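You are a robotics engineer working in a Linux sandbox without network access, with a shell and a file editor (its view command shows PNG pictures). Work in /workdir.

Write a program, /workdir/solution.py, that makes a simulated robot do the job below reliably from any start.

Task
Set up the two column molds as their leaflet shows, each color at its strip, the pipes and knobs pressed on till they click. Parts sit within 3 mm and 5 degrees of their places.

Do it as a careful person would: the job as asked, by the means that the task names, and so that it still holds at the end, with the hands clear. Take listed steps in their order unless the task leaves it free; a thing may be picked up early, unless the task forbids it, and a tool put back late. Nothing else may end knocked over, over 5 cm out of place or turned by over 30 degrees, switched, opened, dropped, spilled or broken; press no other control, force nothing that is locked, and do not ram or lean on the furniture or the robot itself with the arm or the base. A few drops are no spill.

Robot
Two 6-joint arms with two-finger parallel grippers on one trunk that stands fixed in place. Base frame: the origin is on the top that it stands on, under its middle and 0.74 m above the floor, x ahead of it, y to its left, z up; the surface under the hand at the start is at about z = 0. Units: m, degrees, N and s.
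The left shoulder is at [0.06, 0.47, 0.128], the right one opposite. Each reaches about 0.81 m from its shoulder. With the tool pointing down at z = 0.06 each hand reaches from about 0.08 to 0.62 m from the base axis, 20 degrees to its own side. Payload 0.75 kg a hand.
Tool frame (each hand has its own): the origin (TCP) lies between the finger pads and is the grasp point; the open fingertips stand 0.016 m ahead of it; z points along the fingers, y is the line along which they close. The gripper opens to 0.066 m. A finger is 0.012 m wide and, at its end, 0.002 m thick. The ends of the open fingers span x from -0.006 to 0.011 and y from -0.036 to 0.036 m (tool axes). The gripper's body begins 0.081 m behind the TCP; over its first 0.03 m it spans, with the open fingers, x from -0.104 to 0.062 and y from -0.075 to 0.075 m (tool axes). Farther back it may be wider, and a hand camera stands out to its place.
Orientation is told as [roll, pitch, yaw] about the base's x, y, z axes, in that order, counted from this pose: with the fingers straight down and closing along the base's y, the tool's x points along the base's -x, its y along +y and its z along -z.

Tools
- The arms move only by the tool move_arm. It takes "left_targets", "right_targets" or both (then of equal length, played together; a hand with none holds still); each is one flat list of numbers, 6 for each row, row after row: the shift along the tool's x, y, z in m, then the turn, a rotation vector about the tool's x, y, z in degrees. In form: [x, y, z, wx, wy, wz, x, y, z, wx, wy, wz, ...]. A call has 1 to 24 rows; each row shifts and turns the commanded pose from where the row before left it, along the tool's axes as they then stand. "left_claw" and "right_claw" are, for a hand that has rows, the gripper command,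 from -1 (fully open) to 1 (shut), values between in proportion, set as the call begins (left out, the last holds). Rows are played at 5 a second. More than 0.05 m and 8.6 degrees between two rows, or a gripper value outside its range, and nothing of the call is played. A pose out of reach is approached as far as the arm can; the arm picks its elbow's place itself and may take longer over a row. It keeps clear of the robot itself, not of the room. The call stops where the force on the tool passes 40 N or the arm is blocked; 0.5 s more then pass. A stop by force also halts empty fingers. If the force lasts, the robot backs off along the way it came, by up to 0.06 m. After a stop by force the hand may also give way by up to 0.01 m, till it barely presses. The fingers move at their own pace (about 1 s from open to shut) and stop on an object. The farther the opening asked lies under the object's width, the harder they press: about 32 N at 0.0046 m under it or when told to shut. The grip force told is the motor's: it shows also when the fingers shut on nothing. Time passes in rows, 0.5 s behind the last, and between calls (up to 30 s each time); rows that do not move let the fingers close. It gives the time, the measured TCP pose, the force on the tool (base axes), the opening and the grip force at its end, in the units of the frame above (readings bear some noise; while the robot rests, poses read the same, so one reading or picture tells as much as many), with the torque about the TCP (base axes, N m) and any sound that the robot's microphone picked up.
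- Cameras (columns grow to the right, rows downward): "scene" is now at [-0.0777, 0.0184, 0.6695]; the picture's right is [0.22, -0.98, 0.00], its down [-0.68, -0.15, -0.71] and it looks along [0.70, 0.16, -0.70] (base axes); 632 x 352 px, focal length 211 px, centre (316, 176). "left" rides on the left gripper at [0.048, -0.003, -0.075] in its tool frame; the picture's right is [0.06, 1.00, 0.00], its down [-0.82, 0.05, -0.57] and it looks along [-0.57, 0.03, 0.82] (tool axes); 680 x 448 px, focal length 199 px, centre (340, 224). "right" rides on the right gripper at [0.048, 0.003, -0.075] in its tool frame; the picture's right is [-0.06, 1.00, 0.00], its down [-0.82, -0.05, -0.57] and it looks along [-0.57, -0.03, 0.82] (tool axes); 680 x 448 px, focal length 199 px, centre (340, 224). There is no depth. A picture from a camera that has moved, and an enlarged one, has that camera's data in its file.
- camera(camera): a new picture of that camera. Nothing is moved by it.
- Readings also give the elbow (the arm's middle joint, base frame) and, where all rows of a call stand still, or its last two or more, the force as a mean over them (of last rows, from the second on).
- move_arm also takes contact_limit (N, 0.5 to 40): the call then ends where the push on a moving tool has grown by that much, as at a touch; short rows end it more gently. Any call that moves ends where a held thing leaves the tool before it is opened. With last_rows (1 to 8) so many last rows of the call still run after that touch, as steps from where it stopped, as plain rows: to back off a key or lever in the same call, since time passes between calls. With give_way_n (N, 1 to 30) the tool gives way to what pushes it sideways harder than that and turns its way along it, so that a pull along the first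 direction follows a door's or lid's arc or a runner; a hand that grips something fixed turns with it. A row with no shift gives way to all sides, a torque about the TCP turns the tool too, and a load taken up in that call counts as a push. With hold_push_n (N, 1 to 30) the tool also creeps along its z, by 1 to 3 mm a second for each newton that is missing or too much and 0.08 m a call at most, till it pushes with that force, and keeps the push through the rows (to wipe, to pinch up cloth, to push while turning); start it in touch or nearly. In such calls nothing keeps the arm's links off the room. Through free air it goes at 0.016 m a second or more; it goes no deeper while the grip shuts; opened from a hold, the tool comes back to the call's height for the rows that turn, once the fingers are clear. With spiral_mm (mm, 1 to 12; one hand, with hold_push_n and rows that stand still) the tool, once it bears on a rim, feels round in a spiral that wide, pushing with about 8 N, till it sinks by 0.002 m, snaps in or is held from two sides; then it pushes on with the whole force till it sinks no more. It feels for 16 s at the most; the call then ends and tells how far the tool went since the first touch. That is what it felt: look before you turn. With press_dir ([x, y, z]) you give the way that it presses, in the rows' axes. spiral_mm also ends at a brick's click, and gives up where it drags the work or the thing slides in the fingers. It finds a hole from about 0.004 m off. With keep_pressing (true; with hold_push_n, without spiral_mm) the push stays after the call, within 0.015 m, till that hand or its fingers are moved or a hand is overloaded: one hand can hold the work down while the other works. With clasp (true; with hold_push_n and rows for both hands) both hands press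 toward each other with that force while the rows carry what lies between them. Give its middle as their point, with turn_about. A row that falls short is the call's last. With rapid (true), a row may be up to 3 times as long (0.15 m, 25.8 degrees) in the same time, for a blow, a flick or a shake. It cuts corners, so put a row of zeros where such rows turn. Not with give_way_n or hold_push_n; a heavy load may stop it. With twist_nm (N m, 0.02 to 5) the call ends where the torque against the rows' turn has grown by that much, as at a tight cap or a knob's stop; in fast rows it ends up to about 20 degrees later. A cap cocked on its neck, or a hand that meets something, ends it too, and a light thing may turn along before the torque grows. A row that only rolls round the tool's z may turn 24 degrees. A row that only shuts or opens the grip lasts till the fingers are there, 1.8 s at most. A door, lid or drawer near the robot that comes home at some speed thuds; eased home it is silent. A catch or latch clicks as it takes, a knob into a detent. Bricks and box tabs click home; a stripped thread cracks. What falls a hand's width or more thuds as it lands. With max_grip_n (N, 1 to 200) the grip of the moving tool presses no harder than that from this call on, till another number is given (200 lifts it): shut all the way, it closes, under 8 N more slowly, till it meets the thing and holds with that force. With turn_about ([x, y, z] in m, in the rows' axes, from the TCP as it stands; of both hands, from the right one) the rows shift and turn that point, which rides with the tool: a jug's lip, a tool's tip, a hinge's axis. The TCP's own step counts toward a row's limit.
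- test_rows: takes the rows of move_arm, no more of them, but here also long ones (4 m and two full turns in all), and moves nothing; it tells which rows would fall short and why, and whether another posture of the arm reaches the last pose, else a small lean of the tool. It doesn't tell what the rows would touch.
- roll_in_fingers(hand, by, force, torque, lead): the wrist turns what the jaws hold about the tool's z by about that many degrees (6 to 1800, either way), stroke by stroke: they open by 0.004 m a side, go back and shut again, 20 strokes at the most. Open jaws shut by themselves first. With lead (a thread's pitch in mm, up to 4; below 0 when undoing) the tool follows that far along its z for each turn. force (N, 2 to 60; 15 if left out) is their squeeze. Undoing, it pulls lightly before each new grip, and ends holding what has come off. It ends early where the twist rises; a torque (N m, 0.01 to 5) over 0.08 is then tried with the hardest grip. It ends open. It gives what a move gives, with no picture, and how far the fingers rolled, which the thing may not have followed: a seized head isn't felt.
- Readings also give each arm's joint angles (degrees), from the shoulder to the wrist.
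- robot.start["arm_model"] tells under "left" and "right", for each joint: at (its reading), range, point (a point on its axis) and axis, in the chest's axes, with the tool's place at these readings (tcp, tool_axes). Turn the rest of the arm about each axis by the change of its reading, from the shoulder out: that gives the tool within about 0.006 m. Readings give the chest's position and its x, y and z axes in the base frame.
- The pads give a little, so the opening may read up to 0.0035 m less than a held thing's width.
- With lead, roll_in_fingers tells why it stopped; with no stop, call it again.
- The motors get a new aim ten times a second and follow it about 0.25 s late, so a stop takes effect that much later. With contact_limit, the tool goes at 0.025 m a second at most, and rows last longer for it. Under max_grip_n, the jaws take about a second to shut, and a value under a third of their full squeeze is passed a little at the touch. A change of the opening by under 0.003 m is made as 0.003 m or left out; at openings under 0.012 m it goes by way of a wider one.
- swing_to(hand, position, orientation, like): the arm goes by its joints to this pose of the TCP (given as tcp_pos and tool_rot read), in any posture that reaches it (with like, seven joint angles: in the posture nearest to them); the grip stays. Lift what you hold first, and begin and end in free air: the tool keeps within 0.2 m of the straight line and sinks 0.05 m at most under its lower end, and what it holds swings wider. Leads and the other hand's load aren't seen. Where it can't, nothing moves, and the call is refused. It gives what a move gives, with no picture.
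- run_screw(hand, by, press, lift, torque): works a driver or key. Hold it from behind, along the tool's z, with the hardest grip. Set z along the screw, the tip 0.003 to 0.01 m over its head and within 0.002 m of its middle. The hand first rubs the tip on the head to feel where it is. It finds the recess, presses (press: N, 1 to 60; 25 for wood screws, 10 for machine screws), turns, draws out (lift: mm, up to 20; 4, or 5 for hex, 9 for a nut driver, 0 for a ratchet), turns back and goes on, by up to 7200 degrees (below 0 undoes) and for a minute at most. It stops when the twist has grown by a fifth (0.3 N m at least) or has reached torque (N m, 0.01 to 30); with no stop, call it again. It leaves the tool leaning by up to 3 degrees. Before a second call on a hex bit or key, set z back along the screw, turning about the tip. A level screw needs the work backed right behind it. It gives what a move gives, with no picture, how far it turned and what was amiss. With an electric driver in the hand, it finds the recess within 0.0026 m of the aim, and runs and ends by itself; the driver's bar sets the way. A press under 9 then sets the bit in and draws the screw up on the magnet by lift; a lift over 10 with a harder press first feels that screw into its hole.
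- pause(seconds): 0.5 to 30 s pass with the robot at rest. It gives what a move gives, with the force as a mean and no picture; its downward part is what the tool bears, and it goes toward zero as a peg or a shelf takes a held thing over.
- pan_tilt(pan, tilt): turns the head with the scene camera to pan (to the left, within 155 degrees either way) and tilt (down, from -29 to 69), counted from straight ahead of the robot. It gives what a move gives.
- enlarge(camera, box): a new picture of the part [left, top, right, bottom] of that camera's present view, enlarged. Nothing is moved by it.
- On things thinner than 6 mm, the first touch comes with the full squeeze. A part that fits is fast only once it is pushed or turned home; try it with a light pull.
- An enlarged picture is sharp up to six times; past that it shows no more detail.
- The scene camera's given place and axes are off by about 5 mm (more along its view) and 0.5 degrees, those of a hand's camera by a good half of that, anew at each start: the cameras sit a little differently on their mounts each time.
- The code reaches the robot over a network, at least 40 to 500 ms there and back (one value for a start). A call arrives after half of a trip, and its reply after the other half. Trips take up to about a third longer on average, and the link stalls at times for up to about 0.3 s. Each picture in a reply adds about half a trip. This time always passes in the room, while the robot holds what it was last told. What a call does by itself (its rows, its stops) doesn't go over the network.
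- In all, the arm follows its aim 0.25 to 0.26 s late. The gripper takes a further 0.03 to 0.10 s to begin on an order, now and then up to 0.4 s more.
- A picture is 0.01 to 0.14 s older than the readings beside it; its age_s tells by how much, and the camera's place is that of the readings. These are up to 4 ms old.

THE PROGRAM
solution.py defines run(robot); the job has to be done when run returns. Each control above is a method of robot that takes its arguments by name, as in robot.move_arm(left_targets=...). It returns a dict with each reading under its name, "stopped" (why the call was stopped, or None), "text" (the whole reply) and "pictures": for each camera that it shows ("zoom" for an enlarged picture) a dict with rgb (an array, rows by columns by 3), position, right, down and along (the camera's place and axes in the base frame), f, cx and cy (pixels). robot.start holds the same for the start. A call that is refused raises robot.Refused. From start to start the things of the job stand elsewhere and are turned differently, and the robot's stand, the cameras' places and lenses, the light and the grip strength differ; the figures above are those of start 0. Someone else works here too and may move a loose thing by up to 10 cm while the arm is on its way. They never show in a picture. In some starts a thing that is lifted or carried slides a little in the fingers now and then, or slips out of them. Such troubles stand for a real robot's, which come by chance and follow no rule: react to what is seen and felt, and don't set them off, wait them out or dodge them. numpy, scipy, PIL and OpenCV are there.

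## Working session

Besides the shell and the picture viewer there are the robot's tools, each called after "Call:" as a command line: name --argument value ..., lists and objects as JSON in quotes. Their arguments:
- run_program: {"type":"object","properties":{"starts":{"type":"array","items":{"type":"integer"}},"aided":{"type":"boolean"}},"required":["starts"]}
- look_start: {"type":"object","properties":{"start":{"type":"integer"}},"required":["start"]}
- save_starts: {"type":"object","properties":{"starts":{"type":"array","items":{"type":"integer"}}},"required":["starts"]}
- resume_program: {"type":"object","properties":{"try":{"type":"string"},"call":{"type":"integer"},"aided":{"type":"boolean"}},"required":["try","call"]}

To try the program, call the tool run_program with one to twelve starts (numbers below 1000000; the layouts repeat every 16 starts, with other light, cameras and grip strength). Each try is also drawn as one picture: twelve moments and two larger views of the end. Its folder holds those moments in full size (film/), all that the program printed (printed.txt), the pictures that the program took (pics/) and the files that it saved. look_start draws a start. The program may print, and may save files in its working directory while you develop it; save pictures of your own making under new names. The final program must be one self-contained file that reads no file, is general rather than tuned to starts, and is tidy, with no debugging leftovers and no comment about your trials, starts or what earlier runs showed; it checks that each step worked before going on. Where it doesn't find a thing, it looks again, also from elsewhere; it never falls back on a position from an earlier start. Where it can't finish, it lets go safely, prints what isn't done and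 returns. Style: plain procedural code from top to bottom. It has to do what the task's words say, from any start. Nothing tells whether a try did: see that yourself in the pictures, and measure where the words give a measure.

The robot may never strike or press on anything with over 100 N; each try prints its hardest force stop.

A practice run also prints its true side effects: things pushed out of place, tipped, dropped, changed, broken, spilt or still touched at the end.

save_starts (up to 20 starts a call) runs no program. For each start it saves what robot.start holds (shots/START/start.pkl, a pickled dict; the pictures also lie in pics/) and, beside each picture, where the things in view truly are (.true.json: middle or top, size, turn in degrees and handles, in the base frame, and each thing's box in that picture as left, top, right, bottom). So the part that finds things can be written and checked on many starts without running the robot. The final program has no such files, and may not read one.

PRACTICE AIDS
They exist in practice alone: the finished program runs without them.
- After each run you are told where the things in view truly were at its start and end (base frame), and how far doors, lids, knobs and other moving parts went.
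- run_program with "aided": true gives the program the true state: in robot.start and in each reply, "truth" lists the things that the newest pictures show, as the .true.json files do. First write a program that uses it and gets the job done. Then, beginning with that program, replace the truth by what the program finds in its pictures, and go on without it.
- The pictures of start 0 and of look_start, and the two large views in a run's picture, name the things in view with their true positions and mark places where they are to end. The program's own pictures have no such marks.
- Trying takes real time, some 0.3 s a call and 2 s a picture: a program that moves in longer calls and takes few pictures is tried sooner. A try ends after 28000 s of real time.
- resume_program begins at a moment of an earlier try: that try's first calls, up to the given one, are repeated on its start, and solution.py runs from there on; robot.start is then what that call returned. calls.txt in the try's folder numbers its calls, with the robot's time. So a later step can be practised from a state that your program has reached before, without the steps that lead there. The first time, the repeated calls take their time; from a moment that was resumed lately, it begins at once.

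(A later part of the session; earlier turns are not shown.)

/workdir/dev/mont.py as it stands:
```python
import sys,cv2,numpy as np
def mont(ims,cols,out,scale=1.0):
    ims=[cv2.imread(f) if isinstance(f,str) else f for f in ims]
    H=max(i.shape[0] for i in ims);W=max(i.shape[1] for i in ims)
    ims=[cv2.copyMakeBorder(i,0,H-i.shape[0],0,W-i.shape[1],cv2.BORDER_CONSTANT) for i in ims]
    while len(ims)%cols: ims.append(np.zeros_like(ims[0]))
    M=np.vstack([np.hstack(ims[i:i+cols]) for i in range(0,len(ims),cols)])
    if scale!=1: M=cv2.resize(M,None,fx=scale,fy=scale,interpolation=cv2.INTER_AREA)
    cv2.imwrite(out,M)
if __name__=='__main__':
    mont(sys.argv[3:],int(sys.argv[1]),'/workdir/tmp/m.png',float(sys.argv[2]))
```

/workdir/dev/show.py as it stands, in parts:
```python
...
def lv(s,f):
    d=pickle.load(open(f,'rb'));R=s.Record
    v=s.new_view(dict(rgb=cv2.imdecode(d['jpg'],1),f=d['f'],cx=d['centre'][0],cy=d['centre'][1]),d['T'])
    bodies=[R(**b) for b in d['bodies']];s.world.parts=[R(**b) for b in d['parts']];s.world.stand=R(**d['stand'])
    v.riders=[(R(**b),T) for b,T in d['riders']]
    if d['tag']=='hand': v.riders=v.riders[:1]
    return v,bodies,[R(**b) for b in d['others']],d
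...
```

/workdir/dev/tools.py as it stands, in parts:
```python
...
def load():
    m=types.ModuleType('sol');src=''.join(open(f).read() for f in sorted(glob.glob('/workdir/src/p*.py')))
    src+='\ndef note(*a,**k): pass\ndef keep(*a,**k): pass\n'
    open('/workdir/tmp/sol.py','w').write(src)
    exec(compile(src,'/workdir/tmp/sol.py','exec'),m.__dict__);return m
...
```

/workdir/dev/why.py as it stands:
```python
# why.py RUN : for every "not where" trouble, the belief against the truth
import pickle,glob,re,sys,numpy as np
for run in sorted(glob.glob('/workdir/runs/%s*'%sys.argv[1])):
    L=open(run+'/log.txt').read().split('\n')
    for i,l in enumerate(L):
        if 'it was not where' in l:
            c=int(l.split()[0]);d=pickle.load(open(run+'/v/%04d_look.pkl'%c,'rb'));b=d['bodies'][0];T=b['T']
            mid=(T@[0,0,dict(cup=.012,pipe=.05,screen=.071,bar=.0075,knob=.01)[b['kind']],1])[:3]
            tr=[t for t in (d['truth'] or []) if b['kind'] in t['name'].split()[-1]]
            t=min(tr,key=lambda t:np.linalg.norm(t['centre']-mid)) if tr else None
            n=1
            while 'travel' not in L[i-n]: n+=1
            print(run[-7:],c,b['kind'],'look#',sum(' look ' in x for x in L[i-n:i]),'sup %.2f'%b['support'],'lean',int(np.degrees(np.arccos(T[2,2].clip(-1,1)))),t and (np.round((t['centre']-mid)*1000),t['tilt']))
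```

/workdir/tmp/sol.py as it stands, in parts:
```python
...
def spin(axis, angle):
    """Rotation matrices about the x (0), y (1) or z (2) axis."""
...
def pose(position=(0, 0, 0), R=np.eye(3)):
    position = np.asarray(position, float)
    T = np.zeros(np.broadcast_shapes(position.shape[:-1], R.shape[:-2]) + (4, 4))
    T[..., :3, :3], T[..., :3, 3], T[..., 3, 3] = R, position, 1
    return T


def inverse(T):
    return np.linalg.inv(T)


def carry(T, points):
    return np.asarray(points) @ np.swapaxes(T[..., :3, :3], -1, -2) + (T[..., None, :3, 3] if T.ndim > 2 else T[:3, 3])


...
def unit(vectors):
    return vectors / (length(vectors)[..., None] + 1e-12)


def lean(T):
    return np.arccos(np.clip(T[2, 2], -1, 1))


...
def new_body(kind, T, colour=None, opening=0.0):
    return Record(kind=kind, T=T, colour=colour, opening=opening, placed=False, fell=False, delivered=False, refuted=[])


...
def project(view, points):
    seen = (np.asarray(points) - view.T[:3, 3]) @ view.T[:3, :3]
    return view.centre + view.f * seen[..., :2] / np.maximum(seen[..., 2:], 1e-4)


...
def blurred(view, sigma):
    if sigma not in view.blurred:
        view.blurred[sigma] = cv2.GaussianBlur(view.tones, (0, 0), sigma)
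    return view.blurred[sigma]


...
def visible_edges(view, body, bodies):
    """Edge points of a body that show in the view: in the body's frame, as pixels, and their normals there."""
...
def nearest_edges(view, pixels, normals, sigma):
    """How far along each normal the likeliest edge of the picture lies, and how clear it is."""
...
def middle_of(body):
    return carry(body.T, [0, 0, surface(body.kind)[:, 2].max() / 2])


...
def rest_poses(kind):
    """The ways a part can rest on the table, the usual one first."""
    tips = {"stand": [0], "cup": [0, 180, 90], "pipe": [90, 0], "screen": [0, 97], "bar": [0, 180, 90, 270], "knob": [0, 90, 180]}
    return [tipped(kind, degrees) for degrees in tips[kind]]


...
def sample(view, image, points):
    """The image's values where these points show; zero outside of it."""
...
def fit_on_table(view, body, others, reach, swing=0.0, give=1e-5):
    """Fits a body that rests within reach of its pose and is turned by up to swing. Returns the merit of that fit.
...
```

View /workdir/runs/028_start26/film.png

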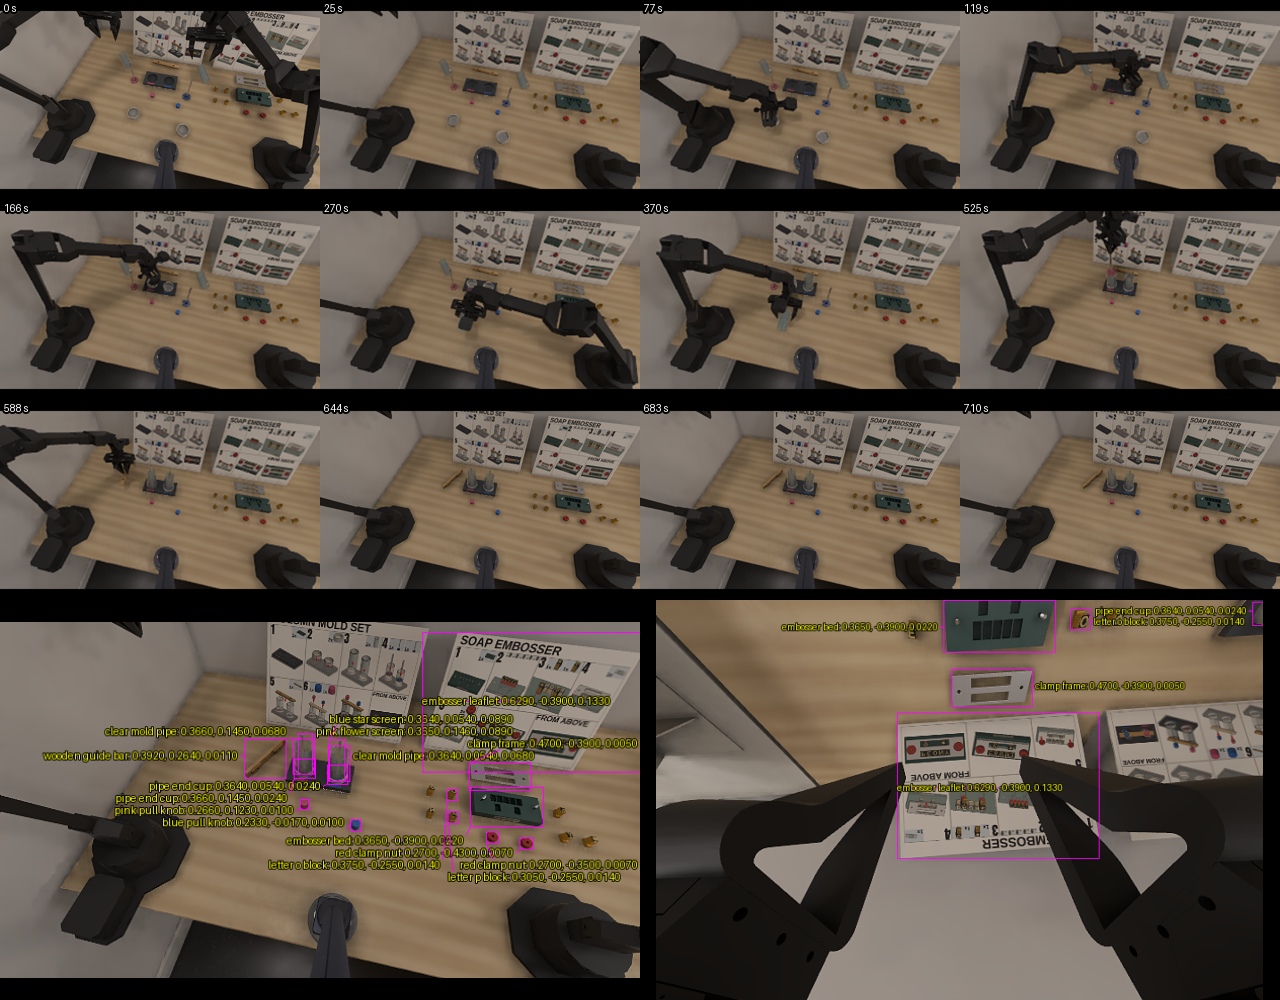

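```bash
cd /workdir && cat dev/show.py dev/crop.py; ls runs/028_start26/v | tail -40 | tr '\n' ' '; sed -n 355,396p runs/028_start26/log.txt | cut -c1-200
```

```text
# show.py run cols scale call [call ...]  -> tmp/m.png ; suffix r = raw
from tools import *
def lv(s,f):
    d=pickle.load(open(f,'rb'));R=s.Record
    v=s.new_view(dict(rgb=cv2.imdecode(d['jpg'],1),f=d['f'],cx=d['centre'][0],cy=d['centre'][1]),d['T'])
    bodies=[R(**b) for b in d['bodies']];s.world.parts=[R(**b) for b in d['parts']];s.world.stand=R(**d['stand'])
    v.riders=[(R(**b),T) for b,T in d['riders']]
    if d['tag']=='hand': v.riders=v.riders[:1]
    return v,bodies,[R(**b) for b in d['others']],d
if __name__=='__main__':
    s=load();run=glob.glob(f'/workdir/runs/{sys.argv[1]}*')[0];ims=[]
    for c in sys.argv[4:]:
        fs=sorted(glob.glob(f"{run}/v/{int(c.rstrip('rc')):04d}_*.pkl"));im=None
        for f in fs:
            v,b,o,d=lv(s,f)
            if im is not None: v.rgb=im[:,:,::-1]
            im=draw(s,v,[] if c.endswith('r') else b,o)
        if im is not None: cv2.putText(im,c,(4,16),0,0.6,(0,255,255),1);ims.append(im)
    mont(ims,int(sys.argv[2]),'/workdir/tmp/m.png',float(sys.argv[3]))
# crop.py run kind size cols call[o]...   close-ups of a body; suffix o = overlay
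from show import *
s=load();ims=[];run=glob.glob(f'/workdir/runs/{sys.argv[1]}*')[0];kind=sys.argv[2];S=int(sys.argv[3])
for c in sys.argv[5:]:
    for f in sorted(glob.glob(f"{run}/v/{int(c.rstrip('o')):04d}_*")):
        v,b,o,d=lv(s,f);x=[x for x in b if x.kind==kind]
        if not x: continue
        uv=s.project(v,s.points_of(x[0]));m=(uv.min(0)+uv.max(0))/2;r=(uv.max(0)-uv.min(0)).max()/2+10;k=S/2/r
        im=cv2.warpAffine(np.ascontiguousarray(v.rgb[:,:,::-1]),np.array([[k,0,S/2-0.5-k*(m[0]-.5)],[0,k,S/2-0.5-k*(m[1]-.5)]]),(S,S),flags=cv2.INTER_CUBIC)
        if c.endswith('o'):
            for u in s.visible_edges(v,x[0],[*b,*o])[1]: cv2.circle(im,tuple(map(int,((u-m)*k+S/2-.5)*16)),20,(0,255,0),-1,cv2.LINE_AA,4)
        cv2.putText(im,c,(4,16),0,0.6,(0,255,255),1);ims.append(im);break
mont(ims,int(sys.argv[4]),'/workdir/tmp/m.png',1)
0273_look.pkl 0276_look.pkl 0280_hand.pkl 0282_hand.pkl 0282_sight.pkl 0284_hand.pkl 0284_sight.pkl 0291_hand.pkl 0301_rod.pkl 0301_sight.pkl 0305_overview.pkl 0308_look.pkl 0310_look.pkl 0314_look.pkl 0318_hand.pkl 0320_hand.pkl 0331_overview.pkl 0331_search.pkl 0334_look.pkl 0336_look.pkl 0339_look.pkl 0343_hand.pkl 0350_search.pkl 0351_search.pkl 0352_overview.pkl 0356_search.pkl 0358_overview.pkl 0362_search.pkl 0363_search.pkl 0364_overview.pkl 0368_search.pkl 0370_overview.pkl 0374_search.pkl 0376_overview.pkl 0380_search.pkl 0382_overview.pkl 0386_search.pkl 0388_overview.pkl 0392_search.pkl 0394_overview.pkl 311   steer [-0.368 -0.380 0.120] [0.063 -0.127] 5.00
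312   steer [-0.163 -0.212 0.107] [-0.89 0.39] 3.47
313   glide [0.158 0.130 -0.073] [0.4 1.0 -1.7]
314 look bar [-0.018 -0.044 -0.078] [0.091 -0.170 0.073] 1.00 316
314   steer [-0.313 -0.404 -0.151] [2.1 -0.0] 6.60
315   steer [-0.040 -0.086 -0.162] [0.1 0.9] 1.52
316 gripped 0.022 [-0.034 -0.038 0.169] [-1.1 0.4 1.5]
317   glide [-0.007 -0.152 0.176] [-0.3 -0.2 -2.1]
318 in hand bar [0.233 0.226 -0.317] [0.48 -0.24 0.87] (1.04 0.98) 296 0.021
319   travel 3 [0.119 0.241 0.071] [2.0 0.1 0.6]
320 in hand bar [-0.025 0.397 -0.040] [0.100 0.009 -0.344] (1.05 1.00) 299 0.021
321   glide [0.103 0.093 0.116] [1.7 -0.5 -0.2]
321   steer [-0.5 -1.1 0.1] [4.1 -1.7] 8.20
322   steer [-0.39 -0.88 0.26] [3.5 -1.4] 3.93
326   glide [-0.033 -0.130 -0.269] [1.6 -1.2 1.5]
327   travel 1 [0.075 0.068 -0.131] [-0.2 0.1 2.7]
330 follow [-0.000 0.000 -0.000 0.000 0.000 -0.000] 0.99
330 lost bar tan 0.94 inf
331 search bar tan [0.379 0.296 0.008] 0.028 0.95 0.95 88.48
331 search bar tan [0.379 0.296 0.008] 0.028 0.96 0.96 90.37
331 search bar tan [0.379 0.298 0.007] 179.99 0.83 0.83 34.39
331 search bar tan [0.377 0.286 0.011] 90.00 0.655 0.655 16.37
331 search bar tan [0.373 0.290 0.011] 90.00 0.695 0.695 17.76
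331 plan bar None left 0.00 0.169 True
333   travel 1 [0.121 0.402 0.097] [-0.88 -0.55 0.06]
334 look bar [0.001 0.012 -0.171] [0.445 -0.078 0.402] 1.00 210
335   glide [0.299 0.260 0.339] [-0.07 0.66 -0.89]
336 look bar [-0.001 -0.105 0.037] [0.170 -0.336 -0.137] 1.00 226
336   steer [-0.25 -0.80 0.38] [1.4 -0.4] 7.03
337   steer [-0.057 -0.493 0.248] [-0.00 -0.71] 2.64
338   glide [-0.035 0.011 0.110] [-0.3 1.3 -1.0]
339 look bar [-0.008 -0.084 0.007] [-0.066 0.270 0.520] 1.00 237
339   steer [-0.47 -0.82 0.12] [0.9 0.8] 5.49
340   steer [-0.36 -0.69 0.08] [0.396 0.006] 0.72
341 gripped 0.021 [0.303 -0.588 -0.080] [-0.43 -0.00 0.74]
342   glide [-0.141 -0.190 0.067] [0.0 -0.3 1.0]
343 in hand bar [0.004 0.019 -0.038] [0.419 -0.263 0.024] (1.05 1.00) 236 0.021
344 STOPPED stopped in row 5 (left hand): the held thing left the tool; the commanded pose is now the measured one
344 TROUBLE it slipped out of the fingers
345   glide [-0.349 -0.289 0.090] [-0.5 -0.8 4.3]
346   travel 1 [0.205 -0.128 -0.125] [-3.5 1.0 1.2]
349 follow [-0.000 -0.000 -0.000 0.000 0.000 -0.000] 0.99
```

```bash
cd /workdir/dev && cat tools.py; python3 crop.py 028_start26 bar 420 3 331 331o 350 350o 356 356o
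```

```text
import sys,pickle,glob,cv2,numpy as np,types
sys.path.insert(0,'/workdir/dev')
from mont import mont
np.set_printoptions(precision=3,suppress=True,linewidth=200)
def load():
    m=types.ModuleType('sol');src=''.join(open(f).read() for f in sorted(glob.glob('/workdir/src/p*.py')))
    src+='\ndef note(*a,**k): pass\ndef keep(*a,**k): pass\n'
    open('/workdir/tmp/sol.py','w').write(src)
    exec(compile(src,'/workdir/tmp/sol.py','exec'),m.__dict__);return m
def draw(s,v,bodies,others=(),k=1,crop=False,mask=False):
    im=cv2.resize(np.ascontiguousarray(v.rgb[:,:,::-1]),None,fx=k,fy=k,interpolation=cv2.INTER_CUBIC)
    U=[]
    for b in bodies:
        L,uv,n=s.visible_edges(v,b,[*bodies,*others]);U.append(uv)
        for u in uv: cv2.circle(im,tuple(map(int,((u*k-0.5)*16))),9,(0,255,0),-1,cv2.LINE_AA,4)
    if crop and len(np.vstack(U)):
        U=np.vstack(U)*k;a=np.maximum(U.min(0)-20,0).astype(int);b=(U.max(0)+20).astype(int);im=im[a[1]:b[1],a[0]:b[0]]
    return im
def shape_fit(s,groups,free,names,sigmas=(3,2,1.5,1,1,1,1)):
    """groups: list of (view,bodies,others)"""
    slot={id(f.thing):6*i for i,f in enumerate(free)};N0=6*len(free);N=N0+len(names)
    for sigma in sigmas:
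        A=np.zeros((N,N));y=np.zeros(N);A[range(N0,N),range(N0,N)]=[1/(0.1 if 'ENING' in n else 0.002)**2 for n in names];rs=[]
        for f in free:
            k=slot[id(f.thing)];A[k:k+6,k:k+6]+=f.weight;y[k:k+6]-=f.weight@s.twist_between(f.start,f.thing.T)
        for v,bodies,others in groups:
            cam=getattr(v,'cam',v);v.T=cam.T
            for b in bodies:
                L,uv,n=s.visible_edges(v,b,[*bodies,*others])
                if len(L)<5: continue
                r,w=s.nearest_edges(v,uv,n,sigma);P=s.carry(b.T,L);Q=s.carry(s.inverse(v.T),P)
                g=np.c_[n,-(n*Q[:,:2]).sum(1)/Q[:,2]]*(v.f/Q[:,2:])@v.T[:3,:3].T;J=np.zeros((len(P),N))
                for f,sg in((b,1),(cam,-1)):
                    if id(f) in slot: J[:,slot[id(f)]:slot[id(f)]+6]=sg*np.c_[np.cross(P-f.T[:3,3],g),g]
                e=s.carry(s.inverse(b.T),v.T[:3,3]);st=4*np.linalg.norm(e)/v.f
                E0=s.outline(b,e,st)[:,:3];idx=np.abs(E0[None]-L[:,None]).sum(2).argmin(1)
                for j,nm in enumerate(names):
                    s.__dict__[nm]+=1e-8;E1=s.outline(b,e,st)[:,:3];s.__dict__[nm]-=1e-8
                    if len(E1)==len(E0): J[:,N0+j]=(((E1-E0)[idx]/1e-8)@b.T[:3,:3].T*g).sum(1)
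                W=w/(1+(r/(sigma*0.6))**2);A+=J.T@(J*W[:,None]);y+=J.T@(W*r);rs.append(np.abs(r[w>.3]))
        d=np.linalg.solve(A,y)
        for f in free: f.thing.T=s.nudged(f.thing.T,d[slot[id(f.thing)]:slot[id(f.thing)]+6])
        for j,nm in enumerate(names): s.__dict__[nm]+=d[N0+j]
    print('med',np.median(np.concatenate(rs)).round(3),{k:round(float(s.__dict__[k])*1000,2) for k in names})
```

View /workdir/tmp/m.png

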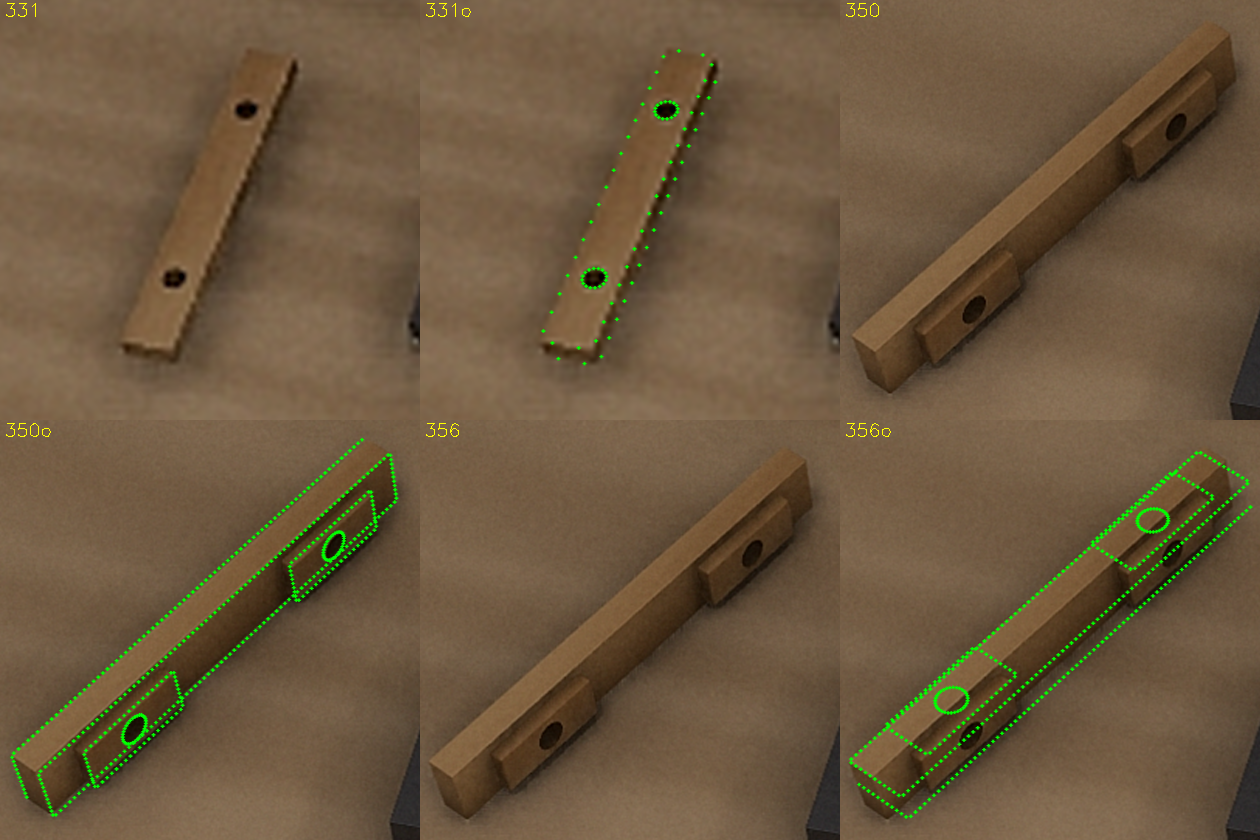

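```bash
cd /workdir/dev && cat > t20.py <<'EOF'
from show import *
s=load();run='/workdir/runs/028_start26'
def hyp(v,b,o,tag):
    mid=s.middle_of(b[0]);ax=b[0].T[:3,1];yaw=np.arctan2(-ax[0],ax[1])
    out=[]
    for rest in s.rest_poses('bar'):
        x=s.new_body('bar',s.pose(mid*[1,1,0],s.spin(2,yaw))@rest,'tan')
        m=s.fit_on_table(v,x,o,0.012,12*s.DEG,0.0005)
        eye=s.carry(s.inverse(x.T),v.T[:3,3]);z=s.BAR_HEIGHT*(eye[2]>0)
        L=s.blurred(v,0.7)[...,0]
        d=[s.sample(v,L,s.carry(x.T,np.array([[0,y,z]])))[0]-s.sample(v,L,s.carry(x.T,np.array([[0,y-.01,z],[0,y+.01,z]]))).mean() for y in(-.046,.046)]
        out.append('%3.0f m%.2f n%d ev%3.0f dark %.2f %.2f'%(s.lean(x.T)/s.DEG,m,x.shown,(m-.5)*x.shown/v.f*1000,*d))
    print(tag,' | '.join(out))
import itertools
fs=[f'{run}/v/{c:04d}_search.pkl' for c in(331,350,356,362,368,374)]+[f'{run}/v/0334_look.pkl']+sorted(glob.glob('/workdir/runs/027*/v/*_look*.pkl'))[:3]+sorted(glob.glob('/workdir/runs/027*/v/*_search.pkl'))[:3]
for f in fs:
    v,b,o,d=lv(s,f)
    if b[0].kind=='bar': hyp(v,b,o,f[-16:])
EOF
python3 t20.py
```

```text
/0331_search.pkl   0 m0.96 n313 ev 91 dark -1.23 -1.23 | 180 m0.84 n417 ev 88 dark -1.07 -0.97 |  90 m0.66 n420 ev 43 dark -0.02 0.02 |  90 m0.69 n364 ev 44 dark -0.01 -0.01
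/0350_search.pkl   0 m0.83 n327 ev 65 dark -0.26 0.13 | 180 m0.85 n447 ev 92 dark -0.01 0.02 |  90 m0.76 n447 ev 69 dark -0.76 -0.91 |  90 m0.68 n373 ev 41 dark -0.05 0.05
/0356_search.pkl   0 m0.77 n327 ev 53 dark -0.24 0.10 | 180 m0.81 n447 ev 82 dark 0.01 0.00 |  90 m0.75 n447 ev 67 dark -0.77 -0.83 |  90 m0.69 n373 ev 42 dark -0.11 -0.05
/0362_search.pkl   0 m0.83 n327 ev 65 dark -0.22 0.08 | 180 m0.83 n447 ev 87 dark 0.03 -0.03 |  90 m0.75 n447 ev 66 dark -0.89 -0.89 |  90 m0.71 n373 ev 47 dark -0.03 -0.09
/0368_search.pkl   0 m0.86 n327 ev 70 dark -0.10 -0.07 | 180 m0.86 n447 ev 96 dark 0.02 0.00 |  90 m0.77 n447 ev 71 dark -0.91 -0.84 |  90 m0.71 n373 ev 46 dark -0.05 0.00
/0374_search.pkl   0 m0.86 n327 ev 70 dark -0.20 0.04 | 180 m0.84 n447 ev 89 dark 0.03 0.00 |  90 m0.77 n447 ev 70 dark -0.89 -0.87 |  90 m0.66 n373 ev 36 dark -0.11 -0.04
/v/0334_look.pkl   0 m1.00 n210 ev361 dark -1.62 -0.52 | 180 m0.64 n334 ev158 dark -1.49 -0.54 |  90 m0.33 n279 ev-164 dark 0.60 0.36 |  90 m0.22 n383 ev-370 dark -0.01 0.99
/v/0295_look.pkl   0 m0.29 n310 ev-172 dark 0.02 -0.03 | 180 m0.26 n450 ev-277 dark -0.03 -0.00 |  90 m0.87 n434 ev419 dark 0.12 -0.16 |  90 m0.58 n374 ev 74 dark -0.23 0.20
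v/0295_lookf.pkl   0 m0.50 n310 ev -1 dark -0.24 -0.08 | 180 m0.46 n450 ev-50 dark 0.14 0.01 |  90 m0.58 n374 ev 81 dark 0.16 -0.11 |  90 m0.87 n437 ev415 dark 0.18 0.12
/v/0303_look.pkl   0 m0.52 n324 ev 18 dark 0.02 0.01 | 180 m0.45 n462 ev-56 dark 0.10 -0.02 |  90 m0.59 n377 ev 87 dark -0.07 -0.17 |  90 m0.90 n449 ev472 dark -0.21 0.23
/0290_search.pkl   0 m0.31 n249 ev-37 dark -0.50 -0.27 | 180 m0.37 n337 ev-34 dark -1.08 -0.57 |  90 m0.62 n280 ev 25 dark -1.14 -0.53 |  90 m0.60 n337 ev 25 dark -0.25 0.04
/0328_search.pkl   0 m0.56 n305 ev 14 dark -0.02 0.02 | 180 m0.67 n412 ev 55 dark 0.00 0.01 |  90 m0.75 n413 ev 79 dark -0.03 0.02 |  90 m0.79 n352 ev 79 dark -0.88 -0.70
/0330_search.pkl   0 m0.66 n302 ev 37 dark -0.00 0.01 | 180 m0.68 n412 ev 59 dark 0.00 0.00 |  90 m0.73 n413 ev 73 dark -0.01 -0.04 |  90 m0.78 n352 ev 77 dark -0.76 -0.62
```

```bash
cd /workdir/dev && cat > t21.py <<'EOF'
from show import *
s=load();rng=np.random.default_rng(0)
for run in sorted(glob.glob('/workdir/runs/028_*'))+sorted(glob.glob('/workdir/runs/020_*')):
    out=[]
    for tag in('search','look','sight'):
        fs=sorted(glob.glob(run+f'/v/*_{tag}.pkl'));r=[]
        for f in fs[::max(1,len(fs)//6)]:
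            v,b,o,d=lv(s,f)
            px=rng.uniform([10,10],v.size-10,(1500,2));a=rng.uniform(0,6.3,1500);n=np.c_[np.cos(a),np.sin(a)]
            L=s.blurred(v,0.7)[px[:,1].astype(int),px[:,0].astype(int),0];k=L>np.percentile(L,85)-0.5
            off,cl=s.nearest_edges(v,px[k],n[k],1)
            r.append(((cl>.15)&(abs(off)<1)).mean())
        out.append('%s %.2f-%.2f'%(tag,min(r),max(r)))
    print(run[-12:],' '.join(out),'mean rgb',v.rgb.mean().round())
EOF
python3 t21.py
```

```text
/028_start11 search 0.13-0.28 look 0.02-0.07 sight 0.04-0.12 mean rgb 100.0
/028_start17 search 0.02-0.13 look 0.02-0.19 sight 0.07-0.12 mean rgb 115.0
/028_start21 search 0.05-0.19 look 0.03-0.14 sight 0.07-0.19 mean rgb 80.0
/028_start22 search 0.05-0.14 look 0.01-0.24 sight 0.04-0.24 mean rgb 82.0
/028_start23 search 0.02-0.07 look 0.06-0.14 sight 0.11-0.15 mean rgb 87.0
/028_start26 search 0.23-0.32 look 0.03-0.12 sight 0.03-0.12 mean rgb 98.0
/028_start31 search 0.03-0.08 look 0.07-0.17 sight 0.10-0.16 mean rgb 106.0
s/028_start4 search 0.01-0.15 look 0.10-0.25 sight 0.09-0.16 mean rgb 100.0
/020_start10 search 0.01-0.11 look 0.01-0.15 sight 0.05-0.14 mean rgb 139.0
/020_start11 search 0.14-0.28 look 0.02-0.06 sight 0.04-0.12 mean rgb 123.0
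/020_start12 search 0.03-0.08 look 0.02-0.16 sight 0.07-0.13 mean rgb 106.0
/020_start13 search 0.03-0.10 look 0.06-0.19 sight 0.08-0.18 mean rgb 125.0
/020_start14 search 0.01-0.11 look 0.02-0.29 sight 0.05-0.27 mean rgb 93.0
/020_start15 search 0.03-0.09 look 0.10-0.24 sight 0.11-0.20 mean rgb 113.0
s/020_start5 search 0.02-0.12 look 0.05-0.13 sight 0.09-0.18 mean rgb 122.0
s/020_start9 search 0.01-0.12 look 0.08-0.25 sight 0.06-0.23 mean rgb 126.0
```

```bash
cd /workdir && grep -v -E '^[0-9]+ (search|sight|calibrated)' runs/028_start11/log.txt | awk '$1>=184 && $1<=232' | cut -c1-170; python3 dev/why.py 028
```

```text
184   travel 2 [-0.363 0.133 0.190] [-0.3 1.1 -1.7]
187 follow [-0.000 -0.000 0.000 0.000 -0.000 0.000] 0.95
187 plan screen blue left -7.50 0.194 True
189   travel 1 [-0.056 -0.162 0.049] [-1.0 1.1 1.6]
190 look screen [0.1 -0.2 -2.2] [-0.2 1.3 -0.2] 0.97 99
191   glide [0.133 0.080 0.103] [-0.70 0.14 0.06]
192 look screen [0.1 -0.1 -1.1] [0.155 -0.312 -0.406] 0.92 88
192   steer [-0.5 -0.1 -1.0] [-0.79 0.09] 6.35
193   steer [-0.71 -0.15 -0.31] [-0.78 -0.72] 2.33
194   glide [-0.308 0.058 0.186] [-1.0 0.6 0.3]
195 look screen [0.1 -0.0 -4.2] [0.080 0.000 0.104] 0.90 80
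195   steer [-0.8 -0.1 -4.0] [-1.0 0.6] 4.62
196   steer [-0.9 0.2 -1.1] [0.404 -0.517] 0.342
197 gripped 0.006 [0.4 -0.9 1.0] [-2.5 -0.3 0.7]
198   glide [-0.275 -0.139 0.090] [-0.4 -0.3 4.1]
199 in hand screen [-0.2 -1.7 0.1] [-3.2 0.7 0.4] (0.96 0.93) 75 0.006
199 TROUBLE it can't be set down as it is held
200   glide [-0.034 0.067 0.067] [-0.24 -0.65 0.46]
202   travel 1 [-0.109 0.031 0.010] [0.62 0.60 0.08]
205 follow [-0.000 -0.000 0.000 -0.000 -0.000 0.000] 0.97
205 TROUBLE it can't be set down as it is held
208 follow [-0.000 -0.000 -0.000 0.000 -0.000 -0.000] 0.97
210   travel 2 [-0.65 -0.38 0.10] [0.3 -1.5 1.6]
211 in hand screen [0.044 -0.255 -0.015] [-0.053 0.028 -0.050] (0.92 0.89) 75 0.006
212   glide [0.254 -0.169 0.308] [-1.2 1.5 0.1]
213   glide [0.121 -0.227 0.232] [-0.07 0.58 -0.82]
216   glide [0.044 0.010 0.072] [-0.4 1.1 -0.9]
217   travel 1 [-0.087 -0.227 -0.016] [1.1 4.2 -0.1]
220 follow [-0.000 -0.000 -0.000 -0.000 -0.000 0.000] 0.95
220 lost screen blue 0.516 inf
221 plan screen blue left -7.50 0.309 True
223   travel 1 [0.184 -0.012 -0.030] [0.4 1.1 -1.3]
224 look screen [0.1 -0.3 -2.2] [-0.3 1.5 0.5] 0.95 99
225   glide [-0.068 0.031 0.230] [-1.5 -0.1 0.2]
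226 look screen [0.0 -0.0 -2.3] [0.073 -0.281 -0.321] 0.93 89
226   steer [-0.7 -0.2 -2.1] [-1.6 -0.0] 6.16
227   steer [-0.501 0.006 -0.553] [-1.8 0.1] 1.79
228   glide [-0.055 -0.201 -0.061] [0.038 0.168 -0.322]
229 look screen [0.0 0.0 -1.9] [0.126 -0.139 -0.308] 0.94 81
229   steer [-0.7 -0.4 -2.0] [0.137 0.146] 5.63
230   steer [-0.536 0.088 -0.448] [0.235 -0.078] 0.227
231 gripped 0.006 [-0.021 -0.516 0.452] [-1.1 0.4 0.4]
232   glide [-0.275 -0.190 0.166] [-0.4 -0.2 2.2]
start23 341 knob look# 2 sup 0.03 lean 0 (array([-11.,  64.,   0.]), 0)
_start4 70 cup look# 2 sup 0.41 lean 0 (array([-28.,  55.,  -1.]), 0)
```

```bash
cd /workdir && grep -v -E '^[0-9]+ (search|calibrated)' runs/028_start4/log.txt | awk '$1>=385 && $1<=440' | cut -c1-210
```

```text
387   travel 2 [-0.206 -0.141 0.116] [0.1 0.7 2.4]
388 look knob [0.1 0.0 -1.2] [0.2 1.1 -0.8] 1.00 62
389   glide [0.053 0.184 -0.097] [-1.3 -0.1 1.4]
390 look knob [0.045 0.006 0.003] [-0.177 -0.155 -0.191] 0.95 59
390   steer [-0.481 -0.113 -0.094] [-1.0 -1.1] 4.76
391   steer [-0.159 0.029 -0.161] [0.337 0.458] 0.686
392   glide [0.032 -0.093 -0.010] [-1.0 0.7 0.3]
393 look knob [0.029 -0.003 -0.019] [-0.068 0.201 0.361] 0.95 57
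393   steer [-0.467 -0.372 -0.030] [-0.61 -0.03] 4.33
394   steer [-0.363 -0.291 -0.190] [-0.467 -0.297] -0.483
395 gripped 0.021 [-0.528 0.155 0.121] [-0.403 0.427 -0.552]
396   glide [-0.006 -0.144 0.160] [0.4 1.0 -1.6]
397 in hand knob [-0.1 -1.1 -0.1] [0.02 -0.50 -0.81] (1.05 0.98) 47 0.021
398   travel 2 [-0.124 0.071 0.057] [0.1 -0.7 -1.0]
398 ==== STEP (in knobpink) clock 515.40 real 489
399 sight [0.24 0.77 0.07] [1.4 -0.7 -1.2] ((stand 99 0.94) (knob 0 0.00) (bar 70 0.686) (pipe 59 0.80) (pipe 16 0.94) (cup 36 1.00) (cup 27 0.93))
399 in hand knob [-0.295 -0.453 -0.181] [0.307 0.030 -0.432] (0.96 0.91) 47 0.021
400   glide [-0.083 -0.072 0.167] [0.30 -0.87 -0.30]
401 sight [0.085 0.103 0.032] [0.585 -0.235 0.191] ((stand 103 0.86) (knob 0 0.00) (bar 64 0.641) (pipe 62 0.84) (pipe 12 0.75) (cup 42 1.00) (cup 25 0.96))
401 in hand knob [0.215 -0.312 0.141] [-0.038 -0.048 -0.110] (1.05 0.96) 47 0.021
401   steer [-0.7 -1.0 0.2] [-0.74 -0.12] 9.52
402   steer [-0.74 -0.71 0.25] [1.0 0.1] 5.82
403   steer [-0.84 -0.78 0.19] [1.3 -0.4] 2.72
404   steer [-0.81 -0.70 0.07] [0.2 -1.1] 3.77
405   steer [-0.84 -0.64 0.05] [0.87 -0.37] 4.71
407 no entry knob 0 [-0.6 -1.0 -1.2] [-3.4 3.2 9.8]
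409 sight [0.234 0.062 -0.014] [0.1 -1.0 0.2] ((stand 103 0.91) (knob 0 0.00) (bar 66 0.76) (pipe 61 0.80) (pipe 13 1.00) (cup 44 1.00) (cup 26 1.00))
409 in hand knob [0.097 0.305 0.060] [0.029 -0.065 0.124] (1.05 1.00) 46 0.021
410   glide [0.504 0.406 0.091] [-0.6 0.6 -3.1]
411 sight [-0.176 -0.026 0.003] [0.11 0.76 0.31] ((stand 104 0.95) (knob 0 0.00) (bar 70 0.671) (pipe 58 0.84) (pipe 16 0.81) (cup 42 0.93) (cup 30 0.90))
411 in hand knob [0.113 -0.088 0.072] [-0.032 -0.034 -0.045] (1.03 1.00) 47 0.021
411   steer [-0.33 -0.74 0.14] [-1.8 1.2] 12.53
412   steer [-0.7 -1.1 0.3] [0.4 -1.2] 5.29
413   steer [-0.62 -0.83 0.22] [0.12 -0.87] 3.67
414   steer [-0.61 -0.58 0.20] [-0.034 -0.171] 4.90
416 no entry knob 1 [0.3 -1.1 -0.5] [-3.8 5.0 10.6]
418 sight [0.070 0.163 0.031] [0.42 -0.33 -0.78] ((stand 102 0.90) (knob 0 0.00) (bar 64 0.75) (pipe 59 0.86) (pipe 14 0.93) (cup 44 1.00) (cup 28 0.89))
418 in hand knob [-0.063 -0.249 -0.040] [-0.028 0.017 0.027] (1.03 1.00) 47 0.021
419   glide [0.248 0.181 -0.103] [-0.4 0.7 -1.7]
420 sight [-0.222 -0.083 -0.095] [0.1 1.0 0.7] ((stand 103 0.96) (knob 0 0.00) (bar 67 0.687) (pipe 61 0.79) (pipe 15 0.87) (cup 42 1.00) (cup 28 0.89))
420 in hand knob [-0.065 -0.102 -0.043] [0.028 0.048 -0.091] (1.05 1.00) 46 0.021
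420   steer [-0.59 -0.67 -0.04] [-1.4 0.4] 11.60
421   steer [-0.87 -0.77 0.28] [0.275 0.246] 6.83
423 no entry knob 2 [-1.1 -0.2 -0.6] [-3.4 2.4 11.3]
425 sight [0.235 0.100 0.085] [0.2 -1.1 -0.2] ((stand 98 0.94) (knob 0 0.00) (bar 55 0.84) (pipe 60 0.80) (pipe 11 0.82) (cup 44 1.00) (cup 22 1.00))
425 in hand knob [-0.025 -0.365 -0.016] [-0.248 0.036 0.172] (1.05 1.00) 47 0.021
426   glide [0.110 0.279 -0.035] [-0.7 0.3 -1.1]
427 sight [-0.203 0.019 -0.075] [0.3 0.9 -0.0] ((stand 103 0.83) (knob 0 0.00) (bar 65 0.692) (pipe 63 0.84) (pipe 14 0.93) (cup 42 0.90) (cup 27 0.93))
427 in hand knob [0.075 0.011 0.052] [0.071 -0.055 -0.128] (1.05 1.00) 47 0.021
427   steer [-0.59 -0.74 0.08] [-1.1 1.2] 10.28
428   steer [-0.8 -0.9 0.2] [-0.3 -1.0] 6.39
429   steer [-0.74 -0.89 0.13] [0.468 -0.509] 3.91
431 no entry knob 3 [-1.0 -0.4 -1.0] [-3.1 3.6 10.3]
433 sight [0.231 0.037 -0.001] [-0.2 -1.1 0.3] ((stand 102 0.93) (knob 0 0.00) (bar 61 0.70) (pipe 63 0.84) (pipe 13 0.92) (cup 44 0.95) (cup 26 0.92))
433 in hand knob [0.020 -0.346 0.016] [-0.033 -0.007 -0.029] (1.05 1.00) 47 0.021
434   glide [-0.066 0.012 -0.049] [-0.07 0.75 -0.57]
435 sight [-0.224 -0.057 0.011] [-0.0 1.2 0.2] ((stand 100 0.97) (knob 0 0.00) (bar 60 0.70) (pipe 66 0.89) (pipe 12 0.92) (cup 42 1.00) (cup 25 0.92))
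435 in hand knob [0.060 0.080 0.042] [0.017 0.012 0.043] (1.05 1.00) 47 0.021
435   steer [-0.8 -0.9 -0.0] [-1.8 0.4] 9.86
436   steer [-1.0 -0.9 0.3] [-0.21 0.86] 7.07
437   steer [-0.9 -1.0 0.4] [-0.453 -0.370] 5.41
439 no entry knob 4 [1.3 -0.3 -0.6] [-3.8 2.4 12.0]
```

```bash
cd /workdir && grep -E ' rod | entry |STEP|placed|plan' runs/028_start4/log.txt | awk '$1>=240' | cut -c1-150; cd dev; python3 show.py 028_start4 2 0.95 386 399 401 409
```

```text
240 no entry screen 1 [2.5 2.0 -0.5] [-3.9 3.4 6.3]
249 entry screen 2 [0.8 1.0 0.1] [0.6 0.5 -4.7] [-0.40 0.80 0.40]
261 rod blue [-0.65 -0.67 -0.00] 42 1.00
261 placed screen blue [-0.65 -0.67 -0.00] 0.000 1.00
261 ==== STEP (screen pink) clock 342.50 real 321
265 plan screen pink left 0.00 0.001 True
279 ==== STEP (in screenpink) clock 363.60 real 341
286 entry screen 0 [0.60 0.55 0.05] [1.7 -0.7 -3.5] [-1.2 0.1 0.3]
294 rod pink [0.68 0.61 -0.00] 42 1.00
294 placed screen pink [0.68 0.61 -0.00] 0.000 1.00
294 ==== STEP (bar None) clock 381.40 real 362
298 plan bar None right 15.00 4.11 False
324 plan bar None left 0.00 0.271 True
337 ==== STEP (in barNone) clock 441.00 real 416
343 entry bar 0 [1.3 1.1 -0.1] [0.5 -0.7 -6.3] [-1.5 2.9 -0.8]
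349 rod pink [0.68 0.71 0.00] 34 1.00
349 rod blue [-0.9 -1.3 0.0] 32 0.88
349 placed bar None [1.1 0.3 -0.0] 0.004 0.99
349 ==== STEP (knob blue) clock 455.40 real 433
353 plan knob blue left -7.50 0.286 True
366 ==== STEP (in knobblue) clock 476.30 real 451
367 rod pink [1.1 1.0 0.0] 28 1.00
367 rod blue [-0.4 -1.2 -0.0] 28 0.96
369 rod pink [1.3 1.4 0.0] 30 0.97
372 entry knob 0 [-0.027 0.042 0.149] [-0.3 -1.0 -4.2] [-1.5 1.9 0.9]
380 rod pink [2.0 2.0 0.0] 36 0.94
380 placed knob blue [-0.584 -0.440 -0.013] 0.003 1.00
380 ==== STEP (knob pink) clock 490.60 real 471
384 plan knob pink left 7.50 0.489 True
398 ==== STEP (in knobpink) clock 515.40 real 489
407 no entry knob 0 [-0.6 -1.0 -1.2] [-3.4 3.2 9.8]
416 no entry knob 1 [0.3 -1.1 -0.5] [-3.8 5.0 10.6]
423 no entry knob 2 [-1.1 -0.2 -0.6] [-3.4 2.4 11.3]
431 no entry knob 3 [-1.0 -0.4 -1.0] [-3.1 3.6 10.3]
439 no entry knob 4 [1.3 -0.3 -0.6] [-3.8 2.4 12.0]
446 no entry knob 5 [0.3 -0.1 -0.9] [-1.8 1.1 9.7]
454 no entry knob 6 [0.4 -0.7 -1.4] [-3.4 3.0 12.1]
463 no entry knob 7 [-0.3 -1.1 0.2] [-2.6 2.2 12.0]
473 no entry knob 8 [0.134 -0.447 -0.420] [-2.5 3.4 14.4]
481 no entry knob 9 [0.0 -2.5 -0.4] [-3.2 4.2 11.2]
488 ==== STEP (in knobpink) clock 621.90 real 612
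494 no entry knob 0 [-0.3 -2.0 -1.5] [-3.1 3.6 12.1]
504 no entry knob 1 [-1.7 -0.5 -1.8] [-3.1 4.0 10.8]
511 no entry knob 2 [-0.6 -0.7 -1.2] [-3.2 1.9 14.3]
519 no entry knob 3 [-0.2 -2.3 -0.7] [-2.6 3.6 10.8]
526 no entry knob 4 [-1.4 -1.2 -0.4] [-2.9 3.6 11.4]
534 no entry knob 5 [-0.3 -1.3 -0.6] [-2.8 2.1 10.4]
543 no entry knob 6 [0.201 -0.543 -0.589] [-3.2 4.0 9.8]
551 entry knob 7 [1.6 1.7 -0.6] [-0.6 0.4 -5.7] [-0.7 1.8 1.0]
557 placed knob pink [0.5 1.4 -0.0] 0.003 1.00
```

View /workdir/tmp/m.png

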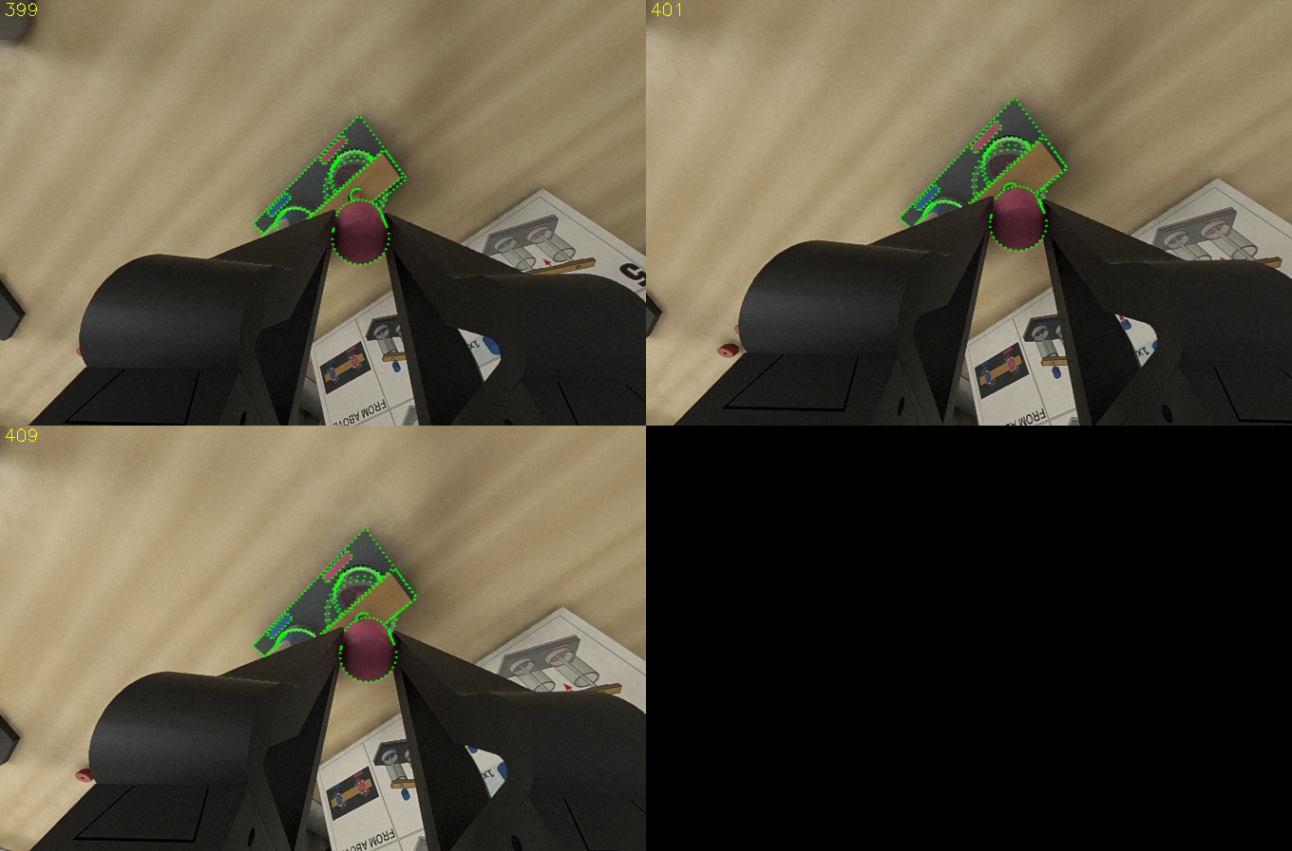

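```bash
cd /workdir/dev; grep -E '^(367|369|380) ' ../runs/028_start4/log.txt | cut -c1-230; cat > t22.py <<'EOF'
from show import *
s=load();ims=[];S=300
for c in (294,349,367,369,380):
  for f in sorted(glob.glob(f"/workdir/runs/028_start4/v/{c:04d}_rod*")):
    v,b,o,d=lv(s,f);x=b[0]
    m=s.project(v,s.carry(x.T,[0,0,0.135]));r=28;k=S/2/r
    for ov in(0,1):
        im=cv2.warpAffine(np.ascontiguousarray(v.rgb[:,:,::-1]),np.array([[k,0,S/2-0.5-k*(m[0]-.5)],[0,k,S/2-0.5-k*(m[1]-.5)]]),(S,S),flags=cv2.INTER_CUBIC)
        if ov:
            for u in s.visible_edges(v,x,[*b,*o])[1]: cv2.circle(im,tuple(map(int,((u-m)*k+S/2-.5)*16)),20,(0,255,0),-1,cv2.LINE_AA,4)
        cv2.putText(im,'%d %s'%(c,x.seat),(4,16),0,0.6,(0,255,255),1);ims.append(im)
    print(c,x.seat,s.unit(v.T[:3,3]-s.carry(x.T,[0,0,.142])),v.f)
mont(ims,4,'/workdir/tmp/m.png',1)
EOF
python3 t22.py
```

```text
367 sight [-0.228 0.213 0.206] [-0.0 2.3 -0.4] ((stand 68 0.93) (bar 170 0.86) (pipe 40 0.70) (pipe 60 0.82) (cup 42 0.86) (cup 44 0.89))
367 in hand knob [-0.1 -1.4 0.0] [0.037 -0.006 -0.364] (1.05 1.00) 49 0.021
367 rod pink [1.1 1.0 0.0] 28 1.00
367 rod blue [-0.4 -1.2 -0.0] 28 0.96
369 sight [-0.158 -0.013 0.003] [0.292 0.445 0.113] ((stand 73 0.93) (bar 177 0.98) (pipe 34 0.85) (pipe 67 0.582) (cup 45 0.80) (cup 52 0.73))
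369 in hand knob [0.189 -0.231 -0.045] [0.082 -0.021 -0.033] (1.05 0.98) 46 0.021
369 rod pink [1.3 1.4 0.0] 30 0.97
369   steer [-0.259 -0.589 -0.086] [-0.27 -0.63] 6.24
380 sight [-0.317 0.185 -0.337] [0.3 2.1 0.2] ((stand 114 0.97) (knob 62 1.00) (bar 249 0.99) (pipe 76 0.684) (pipe 89 0.81) (cup 65 0.74) (cup 72 0.78))
380 rod pink [2.0 2.0 0.0] 36 0.94
380 placed knob blue [-0.584 -0.440 -0.013] 0.003 1.00
380 ==== STEP (knob pink) clock 490.60 real 471
294 pink [-0.269  0.207  0.941] 361.2
349 blue [-0.026  0.659  0.752] 310.7
367 blue [-0.295  0.272  0.916] 236.7
369 pink [-0.341 -0.5    0.796] 235.5
380 pink [-0.269 -0.384  0.883] 392.6
```

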